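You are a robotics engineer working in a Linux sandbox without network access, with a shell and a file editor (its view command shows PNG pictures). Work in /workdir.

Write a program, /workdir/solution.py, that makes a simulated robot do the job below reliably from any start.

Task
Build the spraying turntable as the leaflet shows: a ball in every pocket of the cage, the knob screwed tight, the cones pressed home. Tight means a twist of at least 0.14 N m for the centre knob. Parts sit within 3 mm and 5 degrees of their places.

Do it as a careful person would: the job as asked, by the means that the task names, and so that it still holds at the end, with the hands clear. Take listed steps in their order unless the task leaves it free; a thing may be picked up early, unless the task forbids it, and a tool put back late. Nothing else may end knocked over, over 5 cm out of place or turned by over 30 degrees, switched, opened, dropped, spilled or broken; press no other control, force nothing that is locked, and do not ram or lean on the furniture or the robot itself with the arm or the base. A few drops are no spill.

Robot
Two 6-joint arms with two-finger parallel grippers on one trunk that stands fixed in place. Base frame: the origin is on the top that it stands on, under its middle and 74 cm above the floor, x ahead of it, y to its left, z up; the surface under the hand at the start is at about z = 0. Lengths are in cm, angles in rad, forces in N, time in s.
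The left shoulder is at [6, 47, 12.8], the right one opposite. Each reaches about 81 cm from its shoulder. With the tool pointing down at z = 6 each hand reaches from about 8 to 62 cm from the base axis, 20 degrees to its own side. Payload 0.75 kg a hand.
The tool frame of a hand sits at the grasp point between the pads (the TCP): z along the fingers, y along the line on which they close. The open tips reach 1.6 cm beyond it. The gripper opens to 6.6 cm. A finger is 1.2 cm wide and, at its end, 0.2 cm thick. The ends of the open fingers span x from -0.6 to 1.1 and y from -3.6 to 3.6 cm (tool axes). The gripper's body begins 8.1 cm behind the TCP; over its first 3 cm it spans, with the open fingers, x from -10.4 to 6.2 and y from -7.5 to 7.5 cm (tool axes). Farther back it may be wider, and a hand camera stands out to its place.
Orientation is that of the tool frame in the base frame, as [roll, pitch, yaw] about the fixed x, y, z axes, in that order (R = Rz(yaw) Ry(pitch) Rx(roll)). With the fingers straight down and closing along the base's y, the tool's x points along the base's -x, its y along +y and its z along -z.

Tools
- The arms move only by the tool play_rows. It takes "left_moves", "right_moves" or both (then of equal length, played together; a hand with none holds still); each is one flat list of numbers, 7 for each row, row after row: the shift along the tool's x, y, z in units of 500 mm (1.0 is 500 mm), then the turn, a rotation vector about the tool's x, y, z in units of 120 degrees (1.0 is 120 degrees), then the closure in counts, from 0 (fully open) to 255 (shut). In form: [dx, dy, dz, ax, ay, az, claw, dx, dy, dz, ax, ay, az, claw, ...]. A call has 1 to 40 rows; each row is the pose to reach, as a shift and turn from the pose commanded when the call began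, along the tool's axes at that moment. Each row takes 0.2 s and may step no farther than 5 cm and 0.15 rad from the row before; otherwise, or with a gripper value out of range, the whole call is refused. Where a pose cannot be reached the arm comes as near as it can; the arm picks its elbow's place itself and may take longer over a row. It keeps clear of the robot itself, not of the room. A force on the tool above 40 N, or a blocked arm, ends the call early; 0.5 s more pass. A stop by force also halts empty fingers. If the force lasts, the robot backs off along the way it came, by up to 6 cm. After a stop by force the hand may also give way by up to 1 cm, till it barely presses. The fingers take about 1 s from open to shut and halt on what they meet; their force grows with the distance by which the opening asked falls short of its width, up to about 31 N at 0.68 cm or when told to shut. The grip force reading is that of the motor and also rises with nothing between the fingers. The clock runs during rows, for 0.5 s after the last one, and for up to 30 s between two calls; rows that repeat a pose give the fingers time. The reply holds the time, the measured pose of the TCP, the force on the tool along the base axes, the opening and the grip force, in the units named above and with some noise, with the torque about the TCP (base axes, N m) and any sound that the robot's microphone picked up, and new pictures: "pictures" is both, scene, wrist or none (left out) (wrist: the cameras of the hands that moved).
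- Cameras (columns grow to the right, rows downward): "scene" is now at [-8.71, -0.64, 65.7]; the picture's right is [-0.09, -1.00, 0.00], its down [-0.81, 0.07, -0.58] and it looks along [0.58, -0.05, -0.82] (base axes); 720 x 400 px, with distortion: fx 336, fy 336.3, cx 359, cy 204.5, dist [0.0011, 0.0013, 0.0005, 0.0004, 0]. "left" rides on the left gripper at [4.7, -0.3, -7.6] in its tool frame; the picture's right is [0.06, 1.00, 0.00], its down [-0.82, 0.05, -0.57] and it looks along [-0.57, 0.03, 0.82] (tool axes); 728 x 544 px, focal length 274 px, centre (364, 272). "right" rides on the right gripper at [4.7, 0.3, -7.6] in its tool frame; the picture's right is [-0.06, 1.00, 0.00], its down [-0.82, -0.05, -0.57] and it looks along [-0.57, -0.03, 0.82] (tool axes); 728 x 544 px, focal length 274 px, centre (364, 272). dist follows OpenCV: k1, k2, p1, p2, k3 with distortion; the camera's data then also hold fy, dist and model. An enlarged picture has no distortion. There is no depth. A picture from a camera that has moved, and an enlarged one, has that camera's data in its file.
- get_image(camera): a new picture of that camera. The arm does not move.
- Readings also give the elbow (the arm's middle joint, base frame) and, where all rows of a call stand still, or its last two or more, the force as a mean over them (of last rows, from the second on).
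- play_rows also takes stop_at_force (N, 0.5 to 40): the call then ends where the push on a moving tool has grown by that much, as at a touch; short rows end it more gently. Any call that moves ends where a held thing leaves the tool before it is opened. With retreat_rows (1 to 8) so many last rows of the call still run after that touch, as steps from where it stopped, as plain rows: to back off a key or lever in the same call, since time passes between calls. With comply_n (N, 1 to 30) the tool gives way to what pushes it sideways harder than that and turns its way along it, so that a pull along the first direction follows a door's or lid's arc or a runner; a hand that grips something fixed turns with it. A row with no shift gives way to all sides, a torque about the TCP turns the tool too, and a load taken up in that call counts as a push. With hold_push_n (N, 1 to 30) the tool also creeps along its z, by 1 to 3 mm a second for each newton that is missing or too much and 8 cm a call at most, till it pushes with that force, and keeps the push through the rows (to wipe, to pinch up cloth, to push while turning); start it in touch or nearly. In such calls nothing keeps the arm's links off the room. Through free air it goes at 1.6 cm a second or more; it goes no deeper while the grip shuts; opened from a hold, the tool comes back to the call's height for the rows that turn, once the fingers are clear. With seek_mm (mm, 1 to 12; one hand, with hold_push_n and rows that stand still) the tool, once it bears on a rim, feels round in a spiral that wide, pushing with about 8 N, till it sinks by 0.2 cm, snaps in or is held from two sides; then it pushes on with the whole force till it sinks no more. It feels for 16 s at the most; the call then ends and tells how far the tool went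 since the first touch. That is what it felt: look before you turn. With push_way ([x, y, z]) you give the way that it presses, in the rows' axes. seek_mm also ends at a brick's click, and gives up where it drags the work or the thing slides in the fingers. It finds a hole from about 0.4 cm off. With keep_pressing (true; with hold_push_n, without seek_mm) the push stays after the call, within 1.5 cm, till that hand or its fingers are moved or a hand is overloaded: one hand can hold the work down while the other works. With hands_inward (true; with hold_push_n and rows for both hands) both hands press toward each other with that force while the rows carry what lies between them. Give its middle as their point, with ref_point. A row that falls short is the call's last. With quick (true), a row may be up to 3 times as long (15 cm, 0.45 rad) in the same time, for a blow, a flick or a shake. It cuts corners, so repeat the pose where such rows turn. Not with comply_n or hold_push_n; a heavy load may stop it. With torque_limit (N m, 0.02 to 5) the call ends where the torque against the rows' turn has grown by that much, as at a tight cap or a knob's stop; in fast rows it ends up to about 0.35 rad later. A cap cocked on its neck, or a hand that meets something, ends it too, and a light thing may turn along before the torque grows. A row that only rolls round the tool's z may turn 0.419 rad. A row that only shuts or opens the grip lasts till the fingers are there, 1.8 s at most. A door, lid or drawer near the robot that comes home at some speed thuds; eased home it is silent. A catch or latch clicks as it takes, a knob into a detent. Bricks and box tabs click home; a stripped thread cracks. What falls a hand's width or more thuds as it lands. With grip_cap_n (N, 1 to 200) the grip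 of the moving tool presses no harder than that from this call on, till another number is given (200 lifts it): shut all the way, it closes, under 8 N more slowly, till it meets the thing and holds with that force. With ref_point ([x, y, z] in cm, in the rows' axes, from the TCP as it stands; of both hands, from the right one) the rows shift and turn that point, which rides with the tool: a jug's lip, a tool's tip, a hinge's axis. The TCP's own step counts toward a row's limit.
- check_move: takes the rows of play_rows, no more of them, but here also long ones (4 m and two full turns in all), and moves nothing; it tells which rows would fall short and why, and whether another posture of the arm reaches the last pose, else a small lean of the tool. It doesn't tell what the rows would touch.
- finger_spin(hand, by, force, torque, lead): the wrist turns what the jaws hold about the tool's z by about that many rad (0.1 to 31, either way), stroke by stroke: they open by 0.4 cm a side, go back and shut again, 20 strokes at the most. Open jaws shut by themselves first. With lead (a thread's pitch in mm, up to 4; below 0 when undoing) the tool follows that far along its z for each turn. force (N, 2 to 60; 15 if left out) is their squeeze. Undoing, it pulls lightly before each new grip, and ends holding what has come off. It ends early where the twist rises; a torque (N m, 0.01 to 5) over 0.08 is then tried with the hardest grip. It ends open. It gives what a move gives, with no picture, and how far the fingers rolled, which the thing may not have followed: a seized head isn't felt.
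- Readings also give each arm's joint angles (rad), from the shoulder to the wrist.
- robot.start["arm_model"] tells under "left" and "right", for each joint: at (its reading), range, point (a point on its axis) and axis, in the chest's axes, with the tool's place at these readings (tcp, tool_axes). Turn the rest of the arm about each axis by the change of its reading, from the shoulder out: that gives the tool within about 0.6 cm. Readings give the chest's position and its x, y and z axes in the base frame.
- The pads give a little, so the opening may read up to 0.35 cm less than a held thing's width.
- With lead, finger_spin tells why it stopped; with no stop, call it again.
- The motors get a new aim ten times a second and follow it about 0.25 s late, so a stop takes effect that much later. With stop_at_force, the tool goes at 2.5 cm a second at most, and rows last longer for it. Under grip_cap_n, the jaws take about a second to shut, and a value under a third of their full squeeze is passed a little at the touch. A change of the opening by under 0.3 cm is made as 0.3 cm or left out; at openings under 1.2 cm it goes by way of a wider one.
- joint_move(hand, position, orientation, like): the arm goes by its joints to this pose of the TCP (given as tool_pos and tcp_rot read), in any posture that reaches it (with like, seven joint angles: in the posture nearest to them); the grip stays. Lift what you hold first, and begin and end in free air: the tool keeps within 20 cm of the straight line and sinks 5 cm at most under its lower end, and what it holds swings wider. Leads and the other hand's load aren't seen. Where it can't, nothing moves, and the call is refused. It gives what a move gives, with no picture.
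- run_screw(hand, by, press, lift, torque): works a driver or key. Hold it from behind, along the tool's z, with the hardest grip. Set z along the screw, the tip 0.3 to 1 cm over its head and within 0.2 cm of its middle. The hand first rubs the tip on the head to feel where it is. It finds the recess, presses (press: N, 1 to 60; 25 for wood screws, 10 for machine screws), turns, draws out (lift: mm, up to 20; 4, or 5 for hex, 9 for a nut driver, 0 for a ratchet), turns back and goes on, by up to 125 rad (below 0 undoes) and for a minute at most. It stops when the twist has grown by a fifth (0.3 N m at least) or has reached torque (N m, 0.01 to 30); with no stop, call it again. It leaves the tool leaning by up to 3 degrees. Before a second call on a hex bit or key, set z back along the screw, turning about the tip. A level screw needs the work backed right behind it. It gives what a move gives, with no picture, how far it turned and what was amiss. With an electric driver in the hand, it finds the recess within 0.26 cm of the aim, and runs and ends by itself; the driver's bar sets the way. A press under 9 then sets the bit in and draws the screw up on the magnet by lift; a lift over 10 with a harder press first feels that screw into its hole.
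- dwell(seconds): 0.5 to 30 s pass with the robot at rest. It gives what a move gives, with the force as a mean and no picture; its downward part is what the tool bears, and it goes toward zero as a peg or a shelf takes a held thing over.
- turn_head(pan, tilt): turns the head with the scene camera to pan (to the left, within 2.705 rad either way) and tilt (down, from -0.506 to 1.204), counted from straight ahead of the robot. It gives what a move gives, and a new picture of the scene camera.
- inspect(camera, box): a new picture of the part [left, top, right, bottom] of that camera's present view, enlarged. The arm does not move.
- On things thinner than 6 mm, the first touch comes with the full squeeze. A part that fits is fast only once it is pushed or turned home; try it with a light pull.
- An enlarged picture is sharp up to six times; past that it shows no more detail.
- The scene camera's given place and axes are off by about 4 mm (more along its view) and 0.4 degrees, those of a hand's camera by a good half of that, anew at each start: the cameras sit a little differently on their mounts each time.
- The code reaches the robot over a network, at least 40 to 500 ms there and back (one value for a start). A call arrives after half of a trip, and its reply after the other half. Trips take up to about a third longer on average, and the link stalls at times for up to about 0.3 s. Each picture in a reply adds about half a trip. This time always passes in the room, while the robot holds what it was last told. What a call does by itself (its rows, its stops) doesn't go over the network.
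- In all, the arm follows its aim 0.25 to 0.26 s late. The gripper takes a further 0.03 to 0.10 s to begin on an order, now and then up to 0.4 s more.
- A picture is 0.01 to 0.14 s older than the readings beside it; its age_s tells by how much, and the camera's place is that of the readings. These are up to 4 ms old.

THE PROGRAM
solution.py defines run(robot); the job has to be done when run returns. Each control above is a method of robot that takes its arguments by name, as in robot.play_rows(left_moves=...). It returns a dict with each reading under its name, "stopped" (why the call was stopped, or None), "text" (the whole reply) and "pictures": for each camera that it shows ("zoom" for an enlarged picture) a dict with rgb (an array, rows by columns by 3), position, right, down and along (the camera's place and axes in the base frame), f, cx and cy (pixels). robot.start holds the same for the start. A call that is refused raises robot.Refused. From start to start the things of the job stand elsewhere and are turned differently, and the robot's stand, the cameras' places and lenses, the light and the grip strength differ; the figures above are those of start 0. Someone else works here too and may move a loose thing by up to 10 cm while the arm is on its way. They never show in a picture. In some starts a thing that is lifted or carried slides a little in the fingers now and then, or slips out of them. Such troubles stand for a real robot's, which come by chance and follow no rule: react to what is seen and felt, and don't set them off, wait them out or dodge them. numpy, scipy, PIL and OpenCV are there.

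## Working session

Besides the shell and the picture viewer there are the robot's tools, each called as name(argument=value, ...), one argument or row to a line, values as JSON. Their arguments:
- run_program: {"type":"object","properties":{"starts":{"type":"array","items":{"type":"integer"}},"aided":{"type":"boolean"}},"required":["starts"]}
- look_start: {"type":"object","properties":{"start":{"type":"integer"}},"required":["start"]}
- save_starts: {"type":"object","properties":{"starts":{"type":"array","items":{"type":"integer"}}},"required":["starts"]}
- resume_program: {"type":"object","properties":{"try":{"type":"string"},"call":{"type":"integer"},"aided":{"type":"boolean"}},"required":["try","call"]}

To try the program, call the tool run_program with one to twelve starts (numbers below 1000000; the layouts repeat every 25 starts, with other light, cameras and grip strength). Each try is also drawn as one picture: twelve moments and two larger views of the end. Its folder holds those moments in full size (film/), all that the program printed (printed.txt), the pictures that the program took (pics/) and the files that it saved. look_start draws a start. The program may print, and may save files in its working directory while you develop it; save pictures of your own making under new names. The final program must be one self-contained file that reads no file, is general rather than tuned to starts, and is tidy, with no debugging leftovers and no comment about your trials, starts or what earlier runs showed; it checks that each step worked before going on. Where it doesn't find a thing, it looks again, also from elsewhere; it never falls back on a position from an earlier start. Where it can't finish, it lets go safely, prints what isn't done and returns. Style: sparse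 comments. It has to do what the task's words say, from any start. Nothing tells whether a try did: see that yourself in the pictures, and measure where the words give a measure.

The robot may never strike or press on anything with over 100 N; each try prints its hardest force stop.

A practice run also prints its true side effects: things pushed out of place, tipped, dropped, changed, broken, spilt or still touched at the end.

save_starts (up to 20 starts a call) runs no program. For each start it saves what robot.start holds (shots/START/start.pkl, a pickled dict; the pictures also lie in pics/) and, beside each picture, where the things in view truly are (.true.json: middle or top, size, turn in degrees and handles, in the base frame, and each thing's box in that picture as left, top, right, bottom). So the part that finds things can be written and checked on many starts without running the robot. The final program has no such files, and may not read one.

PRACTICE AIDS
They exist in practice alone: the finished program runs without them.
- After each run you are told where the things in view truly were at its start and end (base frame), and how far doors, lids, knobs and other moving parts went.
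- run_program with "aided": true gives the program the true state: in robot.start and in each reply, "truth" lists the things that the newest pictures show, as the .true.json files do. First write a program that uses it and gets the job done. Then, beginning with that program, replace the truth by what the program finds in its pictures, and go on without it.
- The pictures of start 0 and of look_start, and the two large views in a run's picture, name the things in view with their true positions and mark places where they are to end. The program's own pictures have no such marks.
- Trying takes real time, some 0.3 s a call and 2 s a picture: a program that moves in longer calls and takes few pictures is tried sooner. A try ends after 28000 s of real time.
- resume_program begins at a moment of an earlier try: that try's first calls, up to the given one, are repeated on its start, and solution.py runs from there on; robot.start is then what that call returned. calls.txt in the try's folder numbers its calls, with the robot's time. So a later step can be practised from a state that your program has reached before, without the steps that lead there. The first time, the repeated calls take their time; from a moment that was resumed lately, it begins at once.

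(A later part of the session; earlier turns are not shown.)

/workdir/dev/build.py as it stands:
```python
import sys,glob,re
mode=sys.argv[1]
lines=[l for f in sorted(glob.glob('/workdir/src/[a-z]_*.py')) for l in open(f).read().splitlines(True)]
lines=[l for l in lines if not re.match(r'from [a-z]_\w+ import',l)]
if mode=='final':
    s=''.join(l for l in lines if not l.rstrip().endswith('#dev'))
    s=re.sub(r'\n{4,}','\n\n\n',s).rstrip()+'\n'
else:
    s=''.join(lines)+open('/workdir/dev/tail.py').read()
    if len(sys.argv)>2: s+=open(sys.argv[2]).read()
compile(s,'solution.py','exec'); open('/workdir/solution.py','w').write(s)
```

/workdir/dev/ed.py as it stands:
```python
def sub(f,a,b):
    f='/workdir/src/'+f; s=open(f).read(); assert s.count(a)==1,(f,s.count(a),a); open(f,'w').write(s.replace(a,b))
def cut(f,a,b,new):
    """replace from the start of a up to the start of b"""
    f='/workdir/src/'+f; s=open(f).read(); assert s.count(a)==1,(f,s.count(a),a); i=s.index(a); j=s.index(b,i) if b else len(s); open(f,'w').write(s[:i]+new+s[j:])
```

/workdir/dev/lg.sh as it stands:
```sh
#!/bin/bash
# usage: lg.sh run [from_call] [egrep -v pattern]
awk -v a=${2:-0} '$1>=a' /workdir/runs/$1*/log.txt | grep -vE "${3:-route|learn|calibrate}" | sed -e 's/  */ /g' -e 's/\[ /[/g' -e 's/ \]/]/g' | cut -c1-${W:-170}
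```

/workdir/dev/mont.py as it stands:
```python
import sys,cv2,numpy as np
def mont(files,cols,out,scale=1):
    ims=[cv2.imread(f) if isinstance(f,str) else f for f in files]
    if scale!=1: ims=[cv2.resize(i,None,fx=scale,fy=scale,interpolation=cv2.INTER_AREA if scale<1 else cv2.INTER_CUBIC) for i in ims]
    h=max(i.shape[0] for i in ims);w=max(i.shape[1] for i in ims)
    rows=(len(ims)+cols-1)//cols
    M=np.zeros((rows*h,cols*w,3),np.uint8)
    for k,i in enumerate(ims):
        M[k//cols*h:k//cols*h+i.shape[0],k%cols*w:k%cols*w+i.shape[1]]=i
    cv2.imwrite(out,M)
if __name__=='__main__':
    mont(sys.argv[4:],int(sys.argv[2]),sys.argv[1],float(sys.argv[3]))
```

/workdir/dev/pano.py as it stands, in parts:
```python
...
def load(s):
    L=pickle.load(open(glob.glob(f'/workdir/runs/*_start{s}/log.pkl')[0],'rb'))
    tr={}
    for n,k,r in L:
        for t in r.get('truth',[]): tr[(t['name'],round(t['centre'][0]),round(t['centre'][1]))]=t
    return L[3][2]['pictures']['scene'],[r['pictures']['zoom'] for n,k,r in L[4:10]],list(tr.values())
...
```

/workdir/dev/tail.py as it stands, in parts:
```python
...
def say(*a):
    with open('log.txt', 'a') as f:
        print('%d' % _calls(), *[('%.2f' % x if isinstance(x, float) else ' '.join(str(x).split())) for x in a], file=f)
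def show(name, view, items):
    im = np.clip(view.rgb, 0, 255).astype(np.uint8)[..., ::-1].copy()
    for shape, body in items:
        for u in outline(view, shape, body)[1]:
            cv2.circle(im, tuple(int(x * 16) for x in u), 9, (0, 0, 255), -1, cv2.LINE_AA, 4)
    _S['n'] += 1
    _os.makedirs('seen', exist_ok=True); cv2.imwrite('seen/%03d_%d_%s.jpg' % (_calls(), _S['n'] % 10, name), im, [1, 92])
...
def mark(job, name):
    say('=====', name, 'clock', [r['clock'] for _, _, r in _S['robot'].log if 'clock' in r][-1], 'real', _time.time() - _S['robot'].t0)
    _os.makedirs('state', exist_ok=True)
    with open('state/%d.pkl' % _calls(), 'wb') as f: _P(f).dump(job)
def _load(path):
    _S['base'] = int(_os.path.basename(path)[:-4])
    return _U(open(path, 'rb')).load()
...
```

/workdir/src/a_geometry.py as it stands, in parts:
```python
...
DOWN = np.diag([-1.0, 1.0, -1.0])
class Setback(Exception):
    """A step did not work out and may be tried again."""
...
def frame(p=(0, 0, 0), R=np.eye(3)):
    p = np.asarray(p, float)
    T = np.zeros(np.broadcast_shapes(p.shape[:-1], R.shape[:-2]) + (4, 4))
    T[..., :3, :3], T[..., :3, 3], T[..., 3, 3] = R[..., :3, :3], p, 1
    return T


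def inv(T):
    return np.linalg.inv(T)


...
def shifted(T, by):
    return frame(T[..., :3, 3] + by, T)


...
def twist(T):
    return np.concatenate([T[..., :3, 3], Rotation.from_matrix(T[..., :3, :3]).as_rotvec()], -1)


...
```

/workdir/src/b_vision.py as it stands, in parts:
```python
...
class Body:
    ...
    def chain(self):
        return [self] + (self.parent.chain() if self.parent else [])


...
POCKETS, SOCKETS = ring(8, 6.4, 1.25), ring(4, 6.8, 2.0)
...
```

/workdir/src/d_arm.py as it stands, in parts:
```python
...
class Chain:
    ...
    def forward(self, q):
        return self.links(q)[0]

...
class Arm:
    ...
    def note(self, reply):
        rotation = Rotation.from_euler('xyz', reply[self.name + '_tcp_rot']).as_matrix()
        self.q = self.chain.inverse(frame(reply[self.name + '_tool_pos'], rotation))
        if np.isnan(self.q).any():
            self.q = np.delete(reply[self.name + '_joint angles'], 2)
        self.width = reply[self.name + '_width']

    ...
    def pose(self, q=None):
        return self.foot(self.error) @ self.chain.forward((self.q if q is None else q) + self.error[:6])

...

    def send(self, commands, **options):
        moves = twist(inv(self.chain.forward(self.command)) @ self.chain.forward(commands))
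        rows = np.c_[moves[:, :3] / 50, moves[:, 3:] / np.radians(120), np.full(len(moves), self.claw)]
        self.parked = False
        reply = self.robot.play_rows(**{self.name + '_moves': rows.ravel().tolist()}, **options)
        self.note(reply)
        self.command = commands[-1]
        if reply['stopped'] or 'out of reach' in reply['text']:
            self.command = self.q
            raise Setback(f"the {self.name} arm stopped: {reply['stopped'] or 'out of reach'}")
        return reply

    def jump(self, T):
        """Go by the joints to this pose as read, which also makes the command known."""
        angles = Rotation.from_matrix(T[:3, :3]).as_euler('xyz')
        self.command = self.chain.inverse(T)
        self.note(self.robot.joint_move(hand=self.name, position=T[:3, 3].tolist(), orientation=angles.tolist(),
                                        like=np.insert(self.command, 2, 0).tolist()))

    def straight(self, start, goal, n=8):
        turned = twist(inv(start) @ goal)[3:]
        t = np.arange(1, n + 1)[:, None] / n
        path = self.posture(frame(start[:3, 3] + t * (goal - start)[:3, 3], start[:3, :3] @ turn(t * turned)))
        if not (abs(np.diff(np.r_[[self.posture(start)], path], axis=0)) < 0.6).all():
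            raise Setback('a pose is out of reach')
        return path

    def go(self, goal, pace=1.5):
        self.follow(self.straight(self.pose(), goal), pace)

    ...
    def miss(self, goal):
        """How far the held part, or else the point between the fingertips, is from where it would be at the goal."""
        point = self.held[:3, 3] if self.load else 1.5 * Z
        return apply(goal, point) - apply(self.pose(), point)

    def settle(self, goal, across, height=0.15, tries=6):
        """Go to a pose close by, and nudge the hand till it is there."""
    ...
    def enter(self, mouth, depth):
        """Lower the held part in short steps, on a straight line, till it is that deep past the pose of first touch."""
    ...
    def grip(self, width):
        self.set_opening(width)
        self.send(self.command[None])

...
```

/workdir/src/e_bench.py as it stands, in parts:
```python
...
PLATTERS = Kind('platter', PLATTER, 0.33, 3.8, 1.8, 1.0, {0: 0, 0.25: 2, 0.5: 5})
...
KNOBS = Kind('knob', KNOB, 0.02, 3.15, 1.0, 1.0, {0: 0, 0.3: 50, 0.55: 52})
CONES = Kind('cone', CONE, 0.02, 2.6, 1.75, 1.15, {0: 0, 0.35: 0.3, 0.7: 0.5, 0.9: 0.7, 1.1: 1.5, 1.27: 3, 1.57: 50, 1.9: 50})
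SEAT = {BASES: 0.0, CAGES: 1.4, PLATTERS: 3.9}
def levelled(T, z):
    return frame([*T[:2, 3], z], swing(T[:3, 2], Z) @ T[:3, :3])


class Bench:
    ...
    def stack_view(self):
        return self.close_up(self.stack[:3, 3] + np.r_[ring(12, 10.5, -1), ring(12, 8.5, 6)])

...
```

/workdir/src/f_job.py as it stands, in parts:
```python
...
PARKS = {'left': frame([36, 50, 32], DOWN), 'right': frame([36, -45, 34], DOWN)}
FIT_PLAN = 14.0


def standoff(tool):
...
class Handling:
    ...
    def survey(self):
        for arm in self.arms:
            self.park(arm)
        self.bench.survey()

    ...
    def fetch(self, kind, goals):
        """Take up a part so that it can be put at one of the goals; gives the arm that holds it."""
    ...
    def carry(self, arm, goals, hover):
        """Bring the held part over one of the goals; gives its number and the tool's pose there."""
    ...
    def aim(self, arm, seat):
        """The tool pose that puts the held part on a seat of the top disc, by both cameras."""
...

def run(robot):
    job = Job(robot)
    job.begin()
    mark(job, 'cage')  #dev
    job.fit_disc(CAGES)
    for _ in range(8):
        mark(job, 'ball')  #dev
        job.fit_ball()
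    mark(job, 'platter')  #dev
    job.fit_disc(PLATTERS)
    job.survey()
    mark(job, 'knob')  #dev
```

```bash
cd /workdir && python3 dev/mont.py m1.png 2 0.8 runs/016*/seen/232* runs/016*/seen/243* runs/016*/seen/249*; python3 - <<'EOF'
import pickle,numpy as np
L=pickle.load(open('runs/016_start3/log.pkl','rb'))
for n,k,r in L[-9:]:
    if n=='finger_spin': print(r['text'][-130:].replace('\n',' | '), r['right_tool_pos'])
EOF
tail -12 runs/016*/calls.txt; cat runs/016*/printed.txt | tail
```

```text
, 0.0], [0.0, 0.0, 1.0]] | head pan, tilt: [0.0, 0.949] | fingers rolled: 2.67 | strokes: 5 | stopped: the arm has no room for the strokes [32.54, -1.41, 8.86]
 0.0], [0.0, 0.0, 1.0]] | head pan, tilt: [0.0, 0.949] | fingers rolled: 1.449 | strokes: 3 | stopped: the arm has no room for the strokes [32.6, -1.24, 8.93]
 0.0], [0.0, 0.0, 1.0]] | head pan, tilt: [0.0, 0.949] | fingers rolled: 0.244 | strokes: 3 | stopped: the arm has no room for the strokes [32.61, -1.26, 8.88]
, 0.0], [0.0, 0.0, 1.0]] | head pan, tilt: [0.0, 0.949] | fingers rolled: 4.52 | strokes: 6 | stopped: the arm has no room for the strokes [32.56, -1.33, 8.31]
238 336.2 s play_rows
239 337.4 s play_rows
240 338.8 s play_rows
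241 340.3 s play_rows
242 372.3 s finger_spin
243 372.4 s inspect
244 402.9 s finger_spin
245 402.9 s inspect
246 430.6 s finger_spin
247 430.7 s inspect
248 482.1 s finger_spin
249 482.2 s inspect
```

View /workdir/m1.png

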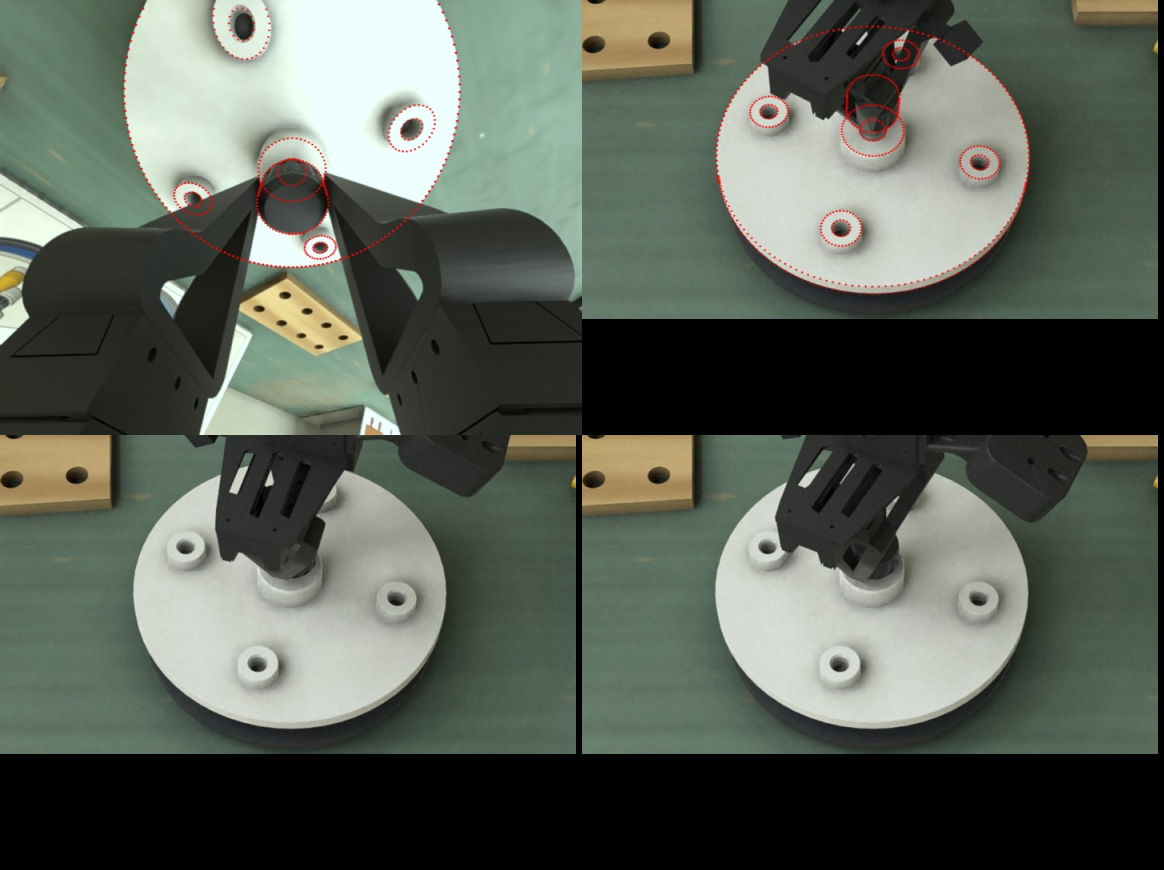

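```bash
cd /workdir && cat > dev/x1.py <<'EOF'
def _trial(robot):
    job=_load('/workdir/runs/016_start3/state/241.pkl'); b=job.bench; arm=job.arms[1]
    z0=arm.pose()[2,3]
    def roll(to,step,**k):
        n=int(abs(to-arm.command[5])/step)+1
        rows=np.tile(arm.command,(n,1)); rows[:,5]=np.linspace(arm.command[5],to,n+1)[1:]
        for i in range(0,n,7):
            c=rows[i:i+7]
            moves = twist(inv(arm.chain.forward(arm.command)) @ arm.chain.forward(c))
            R = np.c_[moves[:, :3] / 50, moves[:, 3:] / np.radians(120), np.full(len(moves), arm.claw)]
            r=robot.play_rows(right_moves=R.ravel().tolist(),**k); arm.note(r); arm.command=c[-1].copy()
            say('roll %.2f'%arm.q[5],'lead %.0f'%(1e3*(arm.command[5]-arm.q[5])),'M',r['right_moment'],'w',arm.width,r['right_grasp_force'],(arm.pose()[:3,3]-[*b.stack[:2,3],z0])*10,r['stopped'],r.get('sound'))
            if r['stopped']: arm.command=arm.q.copy(); return False
        return True
    arm.load=None
    for s in range(9):
        if not roll(2.7,0.38,torque_limit=0.1): break
        arm.grip(4.3)
        if s==0: arm.go(shifted(arm.pose(),0.0*Z))
        roll(-2.6,0.4)
        goal=frame([*b.stack[:2,3],z0-0.1*s],arm.pose()); 
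        arm.settle(goal,0.1,0.15,3)
        arm.grip(0)
    mark(job,'tight')
    show('spin',b.stack_view(),[])
EOF
python3 dev/build.py dev dev/x1.py
```

```text
(no output)
```

resume_program(
  try="runs/016_start3",
  call=241,
)

```text
start 3: the program ran to its end; ended at 434 s after 60 calls; force stops 0; side effects: tt knob is still touched; picture: runs/017_start3/film.png
truly, at the start (base frame, cm): ball cage middle [27.5, 22.7, 1.2], turned 68.0 degrees; turntable platter middle [22.8, -30.2, 1.4], turned -95.0 degrees; steel ball middle [47.1, 28.1, 2.2], turned 157.0 degrees; steel ball middle [53.9, 25.1, 1.3], turned -22.0 degrees; steel ball middle [33.1, 37.5, 1.3], turned 42.0 degrees; steel ball middle [45.4, 13.4, 2.5], turned -149.0 degrees; steel ball middle [43.4, 37.8, 1.3], turned -36.0 degrees; steel ball middle [50.9, 37.7, 1.3], turned 59.0 degrees; steel ball middle [63.0, 30.2, 1.3], turned 140.0 degrees; steel ball middle [49.1, 2.7, 1.3], turned 34.0 degrees; centre knob middle [46.1, -12.3, 0.9], turned -90.0 degrees; paint cone middle [41.6, -23.5, 1.3], turned -120.0 degrees; paint cone middle [40.0, -31.5, 1.3], turned -145.0 degrees; paint cone middle [55.3, -26.2, 1.3], turned 72.0 degrees; paint cone middle [65.1, -32.2, 1.1], turned -91.0 degrees; turntable base middle [32.0, -1.0, 3.8], turned -90.0 degrees
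truly, at the end (base frame, cm): turntable platter middle [31.9, -1.1, 5.3], turned -66.0 degrees; centre knob middle [31.9, -1.1, 7.6], turned -61.0 degrees; paint cone middle [41.6, -23.5, 1.3], turned -120.0 degrees; paint cone middle [40.0, -31.5, 1.3], turned -145.0 degrees; paint cone middle [65.1, -32.2, 1.1], turned -91.0 degrees; turntable base middle [31.9, -1.1, 3.8], turned -90.0 degrees; ball board middle [45.3, 21.1, 0.6], turned -85.0 degrees; cone block middle [48.0, -26.0, 0.8], turned -90.0 degrees; copper knob middle [44.0, 53.3, 2.2], turned 90.0 degrees; turntable leaflet middle [63.9, -1.0, 13.3], turned -90.0 degrees; copper knob middle [44.0, 57.8, 2.2], turned 90.0 degrees; black mini drawer middle [30.2, 56.6, 2.2], turned -95.0 degrees; copper knob middle [44.0, 62.3, 2.2], turned 90.0 degrees; knob block middle [44.0, 60.0, 0.8], turned -90.0 degrees; copper knob middle [44.0, 66.8, 2.2], turned 90.0 degrees; white mini drawer middle [30.2, 68.2, 2.2], turned -88.0 degrees
```

```bash
cd /workdir && W=200 dev/lg.sh 017 223 "route|arrive|settle"
```

```text
242 roll 2.36 lead 8 M [0.28, 0.07, 0.03] w 2.99 32.90 [0.96 1.38 -0.88] None None
243 roll 2.69 lead 10 M [-0.04, 0.18, -0.01] w 2.99 33.00 [1.16 1.38 -0.97] None None
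246 roll 0.06 lead -11 M [-0.13, 0.14, -0.04] w 4.30 0.50 [-1.59 -0.54 -15.74] None None
247 roll -2.60 lead -5 M [0.12, -0.17, 0.03] w 4.30 0.50 [-1.98 0.95 -16.21] None None
251 roll 0.04 lead 9 M [0.06, -0.05, 0.05] w 2.97 33.00 [1.87 1.49 -1.2] None None
252 roll 2.70 lead 5 M [0.26, -0.03, 0.06] w 2.97 33.30 [1.45 -0.09 -1.62] None None
254 roll 0.06 lead -8 M [0.14, -0.17, 0.01] w 4.37 0.10 [-0.92 -0.67 -0.49] None None
255 roll -2.59 lead -6 M [-0.15, 0.1, -0.01] w 4.37 0.00 [-0.19 0.51 0.94] None None
258 roll 0.05 lead 9 M [0.32, 0.0, 0.06] w 3.06 32.60 [1.86 1.57 -1.61] None None
259 roll 2.69 lead 10 M [0.24, 0.0, 0.04] w 3.04 33.40 [1.22 -0.7 -1.27] None None
261 roll 0.06 lead -7 M [0.06, -0.11, 0.04] w 4.35 0.00 [0.28 -1.88 -0.52] None None
262 roll -2.59 lead -8 M [0.04, 0.03, 0.0] w 4.35 0.00 [1.01 -1.1 0.02] None None
265 roll 0.05 lead 5 M [0.48, 0.12, 0.06] w 3.06 32.60 [2.26 1.56 -2.63] None None
266 roll 2.69 lead 13 M [0.24, -0.02, 0.09] w 3.06 33.20 [1.2 -0.91 -2.83] None None
268 roll 0.06 lead -10 M [-0.16, 0.12, -0.05] w 4.37 0.00 [-1.66 0.29 -2.76] None None
269 roll -2.59 lead -6 M [0.04, -0.05, 0.03] w 4.37 0.10 [-1.87 -0.01 -3.18] None None
273 roll 0.04 lead 10 M [0.35, 0.02, 0.07] w 2.94 32.80 [1.63 0.97 -4.02] None None
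274 roll 2.69 lead 11 M [0.03, 0.07, 0.07] w 2.97 33.40 [1.31 0.07 -4.78] None None
276 roll 0.05 lead -4 M [0.19, -0.09, 0.0] w 4.35 0.10 [2.84 -0.43 -2.26] None None
277 roll -2.59 lead -7 M [-0.04, -0.05, 0.02] w 4.35 0.10 [2.72 -0.15 -3.] None None
281 roll 0.05 lead 11 M [0.28, -0.09, 0.07] w 3.06 32.80 [1.41 1.04 -3.33] None None
282 roll 2.69 lead 9 M [0.27, 0.1, 0.05] w 3.06 33.10 [0.99 -0.04 -3.15] None None
284 roll 0.06 lead -10 M [-0.19, 0.02, -0.05] w 4.37 0.00 [-1.18 -0.43 -1.43] None None
285 roll -2.59 lead -10 M [-0.13, 0.15, 0.01] w 4.37 0.00 [-0.86 0.36 -1.09] None None
290 roll 0.04 lead 15 M [0.37, -0.17, 0.1] w 3.04 33.40 [1.85 1.36 -7.06] None None
291 roll 2.69 lead 8 M [-0.07, -0.04, 0.09] w 3.01 33.20 [0.68 -1.8 -6.87] None None
293 roll 0.05 lead -3 M [0.07, -0.1, 0.01] w 4.30 0.00 [1.2 -1.11 -5.92] None None
294 roll -2.59 lead -8 M [-0.14, 0.11, 0.0] w 4.30 0.00 [2.03 -0.13 -5.09] None None
299 roll 0.05 lead 4 M [0.34, 0.15, 0.02] w 2.99 32.80 [0.68 -0.24 -5.42] None None
300 roll 1.06 lead 1640 M [0.13, -0.04, -0.19] w 3.04 32.90 [-2.58 -0.21 -5.25] stopped in row 5 (right hand): the torque grew by the amount asked; the commanded pose is now the measured one None
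300 ===== tight clock 434.30 real 124.62
301 end real 125.28
```

```bash
cd /workdir && cat > dev/x1.py <<'EOF'
def _trial(robot):
    out=[]
    for k in range(46):
        step=0.35 if k==0 else 0.025
        r=robot.play_rows(right_moves=[0,0,0,0,0,step/np.radians(120),255]*3)
        out.append((r['right_joint angles'][6],r['right_moment'][2]))
        say('%.3f'%(0.35+0.025*k),r['right_joint angles'][6],r['right_moment'][2],r['right_width'],r['stopped'],[l for l in r['text'].split('\n') if 'sound' in l or 'heard' in l])
        if len(out)>2 and min(o[1] for o in out[-2:])>0.42: break
    for k in range(3):
        r=robot.dwell(seconds=1); say('dwell',r['right_joint angles'][6],r['right_moment'][2])
EOF
python3 dev/build.py dev dev/x1.py
```

```text
(no output)
```

resume_program(
  try="runs/017_start3",
  call=299,
)

```text
start 3: the program ran to its end; ended at 478 s after 37 calls; force stops 0; side effects: tt knob is still touched; picture: runs/018_start3/film.png
truly, at the start (base frame, cm): ball cage middle [27.5, 22.7, 1.2], turned 68.0 degrees; turntable platter middle [22.8, -30.2, 1.4], turned -95.0 degrees; steel ball middle [47.1, 28.1, 2.2], turned 157.0 degrees; steel ball middle [53.9, 25.1, 1.3], turned -22.0 degrees; steel ball middle [33.1, 37.5, 1.3], turned 42.0 degrees; steel ball middle [45.4, 13.4, 2.5], turned -149.0 degrees; steel ball middle [43.4, 37.8, 1.3], turned -36.0 degrees; steel ball middle [50.9, 37.7, 1.3], turned 59.0 degrees; steel ball middle [63.0, 30.2, 1.3], turned 140.0 degrees; steel ball middle [49.1, 2.7, 1.3], turned 34.0 degrees; centre knob middle [46.1, -12.3, 0.9], turned -90.0 degrees; paint cone middle [41.6, -23.5, 1.3], turned -120.0 degrees; paint cone middle [40.0, -31.5, 1.3], turned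 -145.0 degrees; paint cone middle [55.3, -26.2, 1.3], turned 72.0 degrees; paint cone middle [65.1, -32.2, 1.1], turned -91.0 degrees; turntable base middle [32.0, -1.0, 3.8], turned -90.0 degrees
truly, at the end (base frame, cm): turntable platter middle [31.9, -1.1, 5.3], turned -66.0 degrees; centre knob middle [31.9, -1.1, 7.6], turned -77.0 degrees; paint cone middle [41.6, -23.5, 1.3], turned -120.0 degrees; paint cone middle [40.0, -31.5, 1.3], turned -145.0 degrees; paint cone middle [65.1, -32.2, 1.1], turned -91.0 degrees; turntable base middle [31.9, -1.1, 3.8], turned -90.0 degrees; ball board middle [45.3, 21.1, 0.6], turned -85.0 degrees; cone block middle [48.0, -26.0, 0.8], turned -90.0 degrees; copper knob middle [44.0, 53.3, 2.2], turned 90.0 degrees; turntable leaflet middle [63.9, -1.0, 13.3], turned -90.0 degrees; copper knob middle [44.0, 57.8, 2.2], turned 90.0 degrees; black mini drawer middle [30.2, 56.6, 2.2], turned -95.0 degrees; copper knob middle [44.0, 62.3, 2.2], turned 90.0 degrees; knob block middle [44.0, 60.0, 0.8], turned -90.0 degrees; copper knob middle [44.0, 66.8, 2.2], turned 90.0 degrees; white mini drawer middle [30.2, 68.2, 2.2], turned -88.0 degrees
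```

```bash
cd /workdir && W=200 dev/lg.sh 018 0 "route|arrive|settle" | sed 's/None \[\]//' | paste - - -
```

```text
1 0.350 0.40 0.00 2.99 	2 0.375 0.43 0.01 2.99 	3 0.400 0.45 0.02 2.99 
4 0.425 0.48 0.02 2.99 	5 0.450 0.50 0.01 2.99 	6 0.475 0.52 0.03 2.99 
7 0.500 0.55 0.02 2.99 	8 0.525 0.56 0.05 2.99 	9 0.550 0.60 0.04 2.99 
10 0.575 0.62 0.04 2.99 	11 0.600 0.64 0.11 2.99 	12 0.625 0.67 0.08 2.99 
13 0.650 0.69 0.07 2.99 	14 0.675 0.71 0.16 2.99 	15 0.700 0.73 0.12 2.99 
16 0.725 0.76 0.17 2.99 	17 0.750 0.78 0.18 2.99 	18 0.775 0.81 0.16 2.99 
19 0.800 0.83 0.18 2.99 	20 0.825 0.85 0.18 2.99 	21 0.850 0.87 0.20 2.99 
22 0.875 0.90 0.22 2.99 	23 0.900 0.92 0.21 2.99 	24 0.925 0.95 0.22 2.99 
25 0.950 0.97 0.26 2.99 	26 0.975 0.99 0.27 2.99 	27 1.000 1.02 0.30 2.99 
28 1.025 1.05 0.29 2.99 	29 1.050 1.07 0.25 2.99 	30 1.075 1.09 0.31 2.99 
31 1.100 1.11 0.36 2.97 	32 1.125 1.13 0.42 2.99 	33 1.150 1.15 0.47 2.99 
34 1.175 1.18 0.44 2.99 	35 dwell 1.18 0.42	36 dwell 1.18 0.39
37 dwell 1.19 0.39	37 end real 103.99	
```

```bash
cd /workdir && python3 - <<'EOF'
import sys; sys.path.insert(0,'dev')
from ed import *
cut('d_arm.py',"    def send(self","    def jump(",'''    def send(self, commands, **options):
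        """Play these postures as rows. False where a torque limit ended them."""
        moves = twist(inv(self.chain.forward(self.command)) @ self.chain.forward(commands))
        rows = np.c_[moves[:, :3] / 50, moves[:, 3:] / np.radians(120), np.full(len(moves), self.claw)]
        self.parked = False
        reply = self.robot.play_rows(**{self.name + '_moves': rows.ravel().tolist()}, **options)
        self.note(reply)
        stop = reply['stopped'] or 'out of reach' * ('out of reach' in reply['text'])
        self.command = self.q if stop else commands[-1]
        if stop and 'torque grew' not in stop:
            raise Setback(f'the {self.name} arm {stop}')
        return not stop

    def roll(self, to, step=0.4, **options):
        """Turn the wrist alone to this angle. False where a torque limit ended that."""
        angles = np.linspace(self.command[5], to, int(abs(to - self.command[5]) / step) + 2)[1:]
        rows = np.c_[np.tile(self.command[:5], (len(angles), 1)), angles]
        chunks = np.array_split(rows, int(abs(to - self.command[5]) / 2.8) + 1)
        return all(self.send(chunk, **options) for chunk in chunks)

    def torque(self):
        """The wrist's torque about the tool's axis, as a mean at rest."""
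        self.send(np.tile(self.command, (4, 1)))
        return -self.moment @ self.pose()[:3, 2]

''')
sub('d_arm.py',"        self.width = reply[self.name + '_width']","        self.width, self.moment = reply[self.name + '_width'], np.array(reply[self.name + '_moment'])")
sub('f_job.py',"\n\ndef run(robot):",'''
    def start_knob(self):
        """Set the knob on the stud and turn it till a light pull no longer lifts it."""
        seat = (STUD - SEAT[PLATTERS]) * Z
        arm = self.fetch(KNOBS, self.seats(seat[None]))
        self.carry(arm, self.seats(seat[None]), 1.8)
        for _ in range(4):
            arm.roll(-STROKE)
            tool = self.aim(arm, seat)
            arm.settle(shifted(tool, 0.8 * Z), 0.2, 0.3, 2)
            arm.enter(tool, 0.2)
            arm.roll(STROKE, 0.3)
            low = arm.pose()
            arm.go(shifted(low, 1.1 * Z), 0.6)
            say('pull', arm.miss(low) * 10)  #dev
            if arm.miss(low)[2] > -0.45:
                arm.go(low)
                arm.load = None
                arm.grip(KNOBS.opening)
                self.bench.fitted.append((KNOBS, frame(seat)))
                return arm
            arm.go(shifted(low, 1.8 * Z))
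        raise Setback('the knob does not take the thread')

    def tighten(self, arm):
        """Strokes of the wrist till the twist rises, then small turns till it is well past what is asked."""
        running = []
        for _ in range(14):
            arm.roll(-STROKE)
            arm.settle(frame([*self.bench.stack[:2, 3], 9.05], levelled(arm.pose() @ frame(R=DOWN), 0)[:3, :3] @ DOWN), 0.15, 0.2, 4)
            arm.grip(0)
            if abs(arm.width - KNOBS.width) > 0.4:
                raise Setback('the knob is not between the fingers')
            while arm.command[5] < STROKE - 0.01:
                if arm.roll(STROKE, 0.25, torque_limit=0.1):
                    running.append(arm.torque())
                    say('running', running[-1], arm.pose()[:3, 3])  #dev
                    break
                arm.go(arm.pose())
                twists = [-1]
                for _ in range(12):
                    arm.roll(arm.command[5] + 0.04)
                    twists.append(arm.torque())
                    say('twist', arm.q[5], twists[-1])  #dev
                    if np.mean(twists[-2:]) > TWIST + np.clip(np.median(running or 0), 0, 0.1):
                        arm.roll(arm.command[5] - 0.03)
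                        arm.grip(KNOBS.opening)
                        arm.go(shifted(arm.pose(), 5 * Z))
                        return
            arm.grip(KNOBS.opening)
        raise Setback('the knob does not get tight')


def run(robot):''')
sub('f_job.py',"FIT_PLAN = 14.0\n","FIT_PLAN = 14.0\nSTUD, STROKE, TWIST = 7.55, 2.55, 0.24\n")
EOF
cat > dev/x1.py <<'EOF'
def _trial(robot):
    job=_load('/workdir/runs/014_start3/state/215.pkl'); b=job.bench; job.survey()
    job.tighten(job.start_knob())
    job.survey()
    mark(job,'cones')
    seats=job.seats(SOCKETS)
    arm=job.fetch(CONES,seats)
    k,tool=job.carry(arm,seats,2.0)
    arm.settle(shifted(tool,0.9*Z),0.2,0.3,2)
    tool=job.aim(arm,SOCKETS[k])
    mark(job,'enter')
    say(arm.enter(tool,0.9))
    tool=job.aim(arm,SOCKETS[k])
    say(arm.miss(tool))
EOF
python3 dev/build.py dev dev/x1.py
```

```text
(no output)
```

resume_program(
  try="runs/014_start3",
  call=215,
)

```text
start 3: the program ran to its end; ended at 404 s after 73 calls; force stops 0; side effects: tt knob is still touched; picture: runs/019_start3/film.png
truly, at the start (base frame, cm): ball cage middle [27.5, 22.7, 1.2], turned 68.0 degrees; turntable platter middle [22.8, -30.2, 1.4], turned -95.0 degrees; steel ball middle [47.1, 28.1, 2.2], turned 157.0 degrees; steel ball middle [53.9, 25.1, 1.3], turned -22.0 degrees; steel ball middle [33.1, 37.5, 1.3], turned 42.0 degrees; steel ball middle [45.4, 13.4, 2.5], turned -149.0 degrees; steel ball middle [43.4, 37.8, 1.3], turned -36.0 degrees; steel ball middle [50.9, 37.7, 1.3], turned 59.0 degrees; steel ball middle [63.0, 30.2, 1.3], turned 140.0 degrees; steel ball middle [49.1, 2.7, 1.3], turned 34.0 degrees; centre knob middle [46.1, -12.3, 0.9], turned -90.0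 degrees; paint cone middle [41.6, -23.5, 1.3], turned -120.0 degrees; paint cone middle [40.0, -31.5, 1.3], turned -145.0 degrees; paint cone middle [55.3, -26.2, 1.3], turned 72.0 degrees; paint cone middle [65.1, -32.2, 1.1], turned -91.0 degrees; turntable base middle [32.0, -1.0, 3.8], turned -90.0 degrees
truly, at the end (base frame, cm): turntable platter middle [31.5, -2.3, 5.3], turned -145.0 degrees; centre knob middle [31.5, -2.3, 8.2], turned 76.0 degrees; paint cone middle [41.6, -23.5, 1.3], turned -120.0 degrees; paint cone middle [40.0, -31.5, 1.3], turned -145.0 degrees; paint cone middle [65.1, -32.2, 1.1], turned -91.0 degrees; turntable base middle [31.5, -2.3, 3.8], turned -84.0 degrees; ball board middle [45.3, 21.1, 0.6], turned -85.0 degrees; turntable leaflet middle [63.9, -1.0, 13.3], turned -90.0 degrees; cone block middle [48.0, -26.0, 0.8], turned -90.0 degrees; copper knob middle [44.0, 53.3, 2.2], turned 90.0 degrees; copper knob middle [44.0, 57.8, 2.2], turned 90.0 degrees; black mini drawer middle [30.2, 56.6, 2.2], turned -95.0 degrees; copper knob middle [44.0, 62.3, 2.2], turned 90.0 degrees; knob block middle [44.0, 60.0, 0.8], turned -90.0 degrees; copper knob middle [44.0, 66.8, 2.2], turned 90.0 degrees; white mini drawer middle [30.2, 68.2, 2.2], turned -88.0 degrees
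Traceback (most recent call last):
  File "solution.py", line 1461, in run
    if '_trial' in globals(): _trial(robot)
                              ~~~~~~^^^^^^^
  File "solution.py", line 1470, in _trial
    job.tighten(job.start_knob())
    ~~~~~~~~~~~^^^^^^^^^^^^^^^^^^
  File "solution.py", line 1390, in tighten
    raise Setback('the knob is not between the fingers')
<run_path>.Setback: the knob is not between the fingers
```

```bash
cd /workdir && W=200 dev/lg.sh 019 223 "route|arrive|settle"; ls runs/019*/seen
```

```text
224 knob seen 0.82 [0.08 -0.03 -0.03] [0. 0. 1.] [0. 0. 1.]
227 grip 3.04 [0.07 0.02 2.04]
228 carry 0.00 0 [-0. -0. -1.]
232 aim [0.54 0.65 0.8 0.67] hand [-0.25 -0.44 -0.94 0.08 0.1 0.08] stack [-0.35 -0.04 0.39 0. -0.03 -0.01] grip [-0.01 0. -0.81 0.03 -1.61 0.]
237 enter 0.10 [-1.05 -0.66 -0.51]
238 enter 0.40 [-0.8 -0.87 -0.02]
239 enter 0.70 [-0.57 -0.76 0.98]
240 enter 1.00 [-0.6 -0.82 0.95]
243 pull [2.93 6.04 -0.49]
255 twist -1.82 0.07
257 twist -1.78 0.03
259 twist -1.73 0.01
261 twist -1.70 0.05
263 twist -1.66 0.09
265 twist -1.62 0.09
267 twist -1.59 0.11
269 twist -1.55 0.11
271 twist -1.51 0.11
273 twist -1.46 0.03
275 twist -1.43 0.17
277 twist -1.39 0.12
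280 running 0.09 [31.43 -1.05 9.18]
288 Traceback (most recent call last): File "solution.py", line 1461, in run if '_trial' in globals(): _trial(robot) ~~~~~~^^^^^^^ File "solution.py", line 1470, in _trial job.tighten(job.start_knob()
288 end real 158.77
222_1_survey.jpg
224_2_take.jpg
232_3_aim.jpg
232_4_aim.jpg
```

```bash
cd /workdir && cat > dev/join.py <<'EOF'
import sys,pickle,os,glob
# join.py run:upto run:upto ... run  -> /tmp/j/log.pkl
L=[]
for a in sys.argv[1:]:
    r,_,n=a.partition(':'); P=pickle.load(open(glob.glob('/workdir/runs/'+r+'*/log.pkl')[0],'rb'))
    L+=P[1:] if L else P
    if n: L=L[:int(n)+1]
os.makedirs('/tmp/j',exist_ok=True); pickle.dump(L,open('/tmp/j/log.pkl','wb'))
EOF
python3 dev/join.py 014:215 019; cat > /tmp/t.py <<'EOF'
import sys; sys.path[:0]=['/workdir/src','/workdir/dev']
from cmds import *
ch,M=moves('/tmp/j','right')
p0=None
for m in M:
    if 233<=m['i']<=254 or m['i']>276:
        T=ch.forward(m['q']); C=ch.forward(m['path'][-1]); p0=T[:3,3] if p0 is None else p0
        print(m['i'],'%2d'%len(m['path']),'pos',10*(T[:3,3]-p0),'cmd-pos',10*(C[:3,3]-T[:3,3]),'lead',1e3*(m['path'][-1]-m['q']),'F',np.array(m['r']['right_ft_force']),m['r']['right_width'],'%.1f'%m['q'][5],(m['r']['stopped'] or '')[:16])
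EOF
python3 /tmp/t.py | sed -e 's/  */ /g'
```

```text
233 3 pos [ 0.0 0.0 0.0] cmd-pos [ 0.5 1.5 20.0] lead [ 1.8 -35.8 -3.7 -3.7 0.2 0.0] F [ 8.2 14.6 0.4] 3.04 -2.5 
234 2 pos [ 0.3 -0.0 -2.7] cmd-pos [ -0.1 1.9 18.2] lead [ 3.1 -30.6 -6.9 -3.6 3.6 -0.7] F [ 4.3 8.2 -1.4] 3.04 -2.5 
235 2 pos [ 0.2 -0.9 -2.2] cmd-pos [ -0.4 3.2 13.2] lead [ 4.8 -21.0 -6.9 -3.4 -2.3 3.0] F [ -2.8 -4.5 -3.2] 3.04 -2.5 
236 2 pos [ 0.0 0.2 -2.2] cmd-pos [ -0.5 3.3 10.5] lead [ 4.8 -14.4 -9.6 -2.6 0.0 6.3] F [ 0.7 1.0 0.6] 3.04 -2.5 
237 4 pos [ 0.4 1.3 -5.5] cmd-pos [ -1.7 1.8 3.3] lead [ 3.3 -4.6 -3.2 3.3 0.8 2.7] F [ 1.4 2.3 3.5] 3.06 -2.5 
238 3 pos [ 0.2 1.4 -6.1] cmd-pos [ -1.1 0.7 0.8] lead [ 1.0 -1.9 0.5 3.7 -0.9 -3.3] F [ 1.5 1.5 7.8] 3.06 -2.5 
239 3 pos [ 0.0 1.3 -7.1] cmd-pos [ -2.2 0.9 -1.2] lead [ 3.9 -0.4 4.6 1.6 -4.0 -6.2] F [ 3.1 4.7 11.5] 3.06 -2.5 
240 4 pos [ 0.0 1.3 -7.1] cmd-pos [ -2.7 0.7 -4.1] lead [ 5.8 4.8 5.3 -1.6 -3.5 -2.2] F [ 1.6 0.7 11.6] 3.06 -2.5 
241 9 pos [ 1.5 2.5 -8.4] cmd-pos [ -4.2 -0.5 -2.8] lead [ 4.8 2.6 4.4 5.2 6.6 10.7] F [ 1.0 1.3 8.5] 3.06 0.1 
242 8 pos [ 1.0 1.7 -9.9] cmd-pos [ -3.7 0.3 -1.3] lead [ 4.5 1.9 0.6 5.6 6.5 9.7] F [ 0.6 -1.3 5.7] 2.99 2.5 
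243 7 pos [ -1.4 -3.8 -9.1] cmd-pos [ 0.3 7.1 31.8] lead [ 5.7 -41.3 -33.8 0.4 11.2 -3.3] F [ -4.7 -13.1 -23.9] 2.97 2.5 
244 3 pos [ -1.4 -4.0 -9.2] cmd-pos [ 0.1 7.4 19.0] lead [ 5.9 -31.9 -7.9 1.2 -18.6 -1.4] F [ 5.5 9.1 3.3] 2.97 2.5 
245 1 pos [ -1.4 -0.0 -9.5] cmd-pos [ 0.1 3.4 19.3] lead [ 2.1 -29.8 -12.3 2.0 3.6 -3.6] F [ 7.0 14.2 0.0] 4.97 2.5 
246 7 pos [ -2.4 0.1 -9.4] cmd-pos [ 1.1 3.3 19.2] lead [ 1.4 -28.2 -14.6 -0.8 4.2 -10.6] F [ 5.6 12.9 0.4] 4.97 -0.2 
247 6 pos [ -2.3 0.2 -8.9] cmd-pos [ 1.0 3.2 18.7] lead [ 0.8 -28.5 -12.6 1.1 2.4 -6.4] F [ 6.5 10.3 -0.3] 4.97 -2.5 
248 3 pos [ -2.1 -2.3 -10.9] cmd-pos [ 1.9 3.4 7.8] lead [ -1.4 -4.3 -19.3 3.3 3.3 0.4] F [ -7.7 -12.1 -2.5] 4.97 -2.6 
249 2 pos [ -1.8 -0.2 -11.0] cmd-pos [ 3.2 4.0 14.7] lead [ -1.8 -21.0 -12.5 0.2 -7.5 1.5] F [ -1.7 -2.5 -1.0] 4.97 -2.6 
250 2 pos [ 0.2 2.4 -9.7] cmd-pos [ 2.5 1.8 19.1] lead [ -2.0 -31.9 -7.2 -1.6 -1.1 -0.0] F [ 7.1 15.2 -0.2] 4.97 -2.6 
251 1 pos [ 5.3 -0.6 -9.3] cmd-pos [ -2.6 4.8 18.7] lead [ 8.2 -29.7 -9.9 0.9 1.4 0.7] F [ 6.2 9.9 -0.2] 2.9 -2.6 
252 11 pos [ 6.2 -5.8 -9.2] cmd-pos [ -3.5 10.0 18.6] lead [ 12.1 -29.8 -10.2 7.1 -18.5 1955.0] F [ -2.7 -4.4 1.1] 2.88 -1.8 stopped in row 4
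253 3 pos [ 6.1 -5.7 -9.3] cmd-pos [ -5.7 6.9 38.0] lead [ 27.3 -34.4 -64.3 -30.1 59.6 1978.2] F [ -0.8 0.9 -12.2] 2.88 -1.8 
254 1 pos [ 6.1 -5.9 -9.4] cmd-pos [ -5.7 7.1 38.1] lead [ 28.0 -33.6 -66.1 -31.7 60.7 1998.1] F [ 6.4 13.1 -3.1] 2.88 -1.8 
277 4 pos [ 6.2 -10.6 -8.6] cmd-pos [ -5.8 11.8 37.3] lead [ 30.3 -27.1 -75.8 -25.7 50.7 2002.3] F [ -2.2 -3.3 -7.3] 2.67 -1.4 
278 8 pos [ -6.9 -3.7 -8.6] cmd-pos [ 7.3 4.9 37.3] lead [ 7.6 -27.0 -75.3 -40.9 47.1 1993.8] F [ -4.6 -1.2 -4.9] 2.65 0.6 
279 8 pos [ -4.6 1.4 -8.9] cmd-pos [ 5.0 -0.2 37.6] lead [ 5.8 -28.4 -73.0 -37.9 72.6 -4285.9] F [ -1.1 2.7 -13.7] 2.51 2.5 
280 4 pos [ -4.6 1.5 -8.9] cmd-pos [ 5.0 -0.3 37.6] lead [ 5.8 -29.1 -71.8 -38.1 71.7 -4289.9] F [ -2.2 1.9 -12.8] 2.51 2.5 
281 1 pos [ 6.3 -4.5 -2.3] cmd-pos [ -5.9 5.7 31.0] lead [ 26.5 -21.5 -63.6 -30.1 62.2 -4299.5] F [ 0.3 1.0 -4.4] 5.01 2.5 
282 7 pos [ 8.9 -4.9 0.4] cmd-pos [ -8.5 6.1 28.3] lead [ 31.2 -15.3 -65.4 -30.1 68.3 1976.9] F [ 7.0 11.1 -0.5] 4.99 -0.2 
283 6 pos [ 8.6 -5.0 0.9] cmd-pos [ -8.2 6.2 27.8] lead [ 29.8 -16.0 -62.7 -27.7 64.0 1980.0] F [ 5.5 11.1 0.2] 4.99 -2.6 
284 4 pos [ 0.9 2.7 -0.2] cmd-pos [ 13.4 4.4 15.3] lead [ -6.8 27.1 -97.6 -29.9 51.2 1945.6] F [ -4.2 -8.0 -0.2] 4.99 -2.6 
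285 3 pos [ 0.0 1.7 -7.7] cmd-pos [ 14.1 6.4 16.6] lead [ -12.0 10.6 -74.0 -14.3 18.0 1940.6] F [ -5.1 -10.4 -1.1] 4.99 -2.5 
286 2 pos [ 0.0 1.8 -7.7] cmd-pos [ 13.1 5.7 14.8] lead [ -12.3 3.7 -55.8 -11.0 4.6 1945.9] F [ -1.9 -4.9 1.5] 5.01 -2.5 
287 2 pos [ -0.1 1.5 -11.9] cmd-pos [ 12.1 5.2 17.3] lead [ -11.4 -14.9 -31.2 -10.3 -15.3 1952.2] F [ -6.9 -12.4 -2.3] 5.01 -2.5 
288 1 pos [ 16.9 -2.5 -11.4] cmd-pos [ -4.9 9.2 16.8] lead [ 16.7 -14.7 -30.0 -0.6 9.5 1940.3] F [ 5.6 2.7 -2.2] 0.0 -2.5 
```

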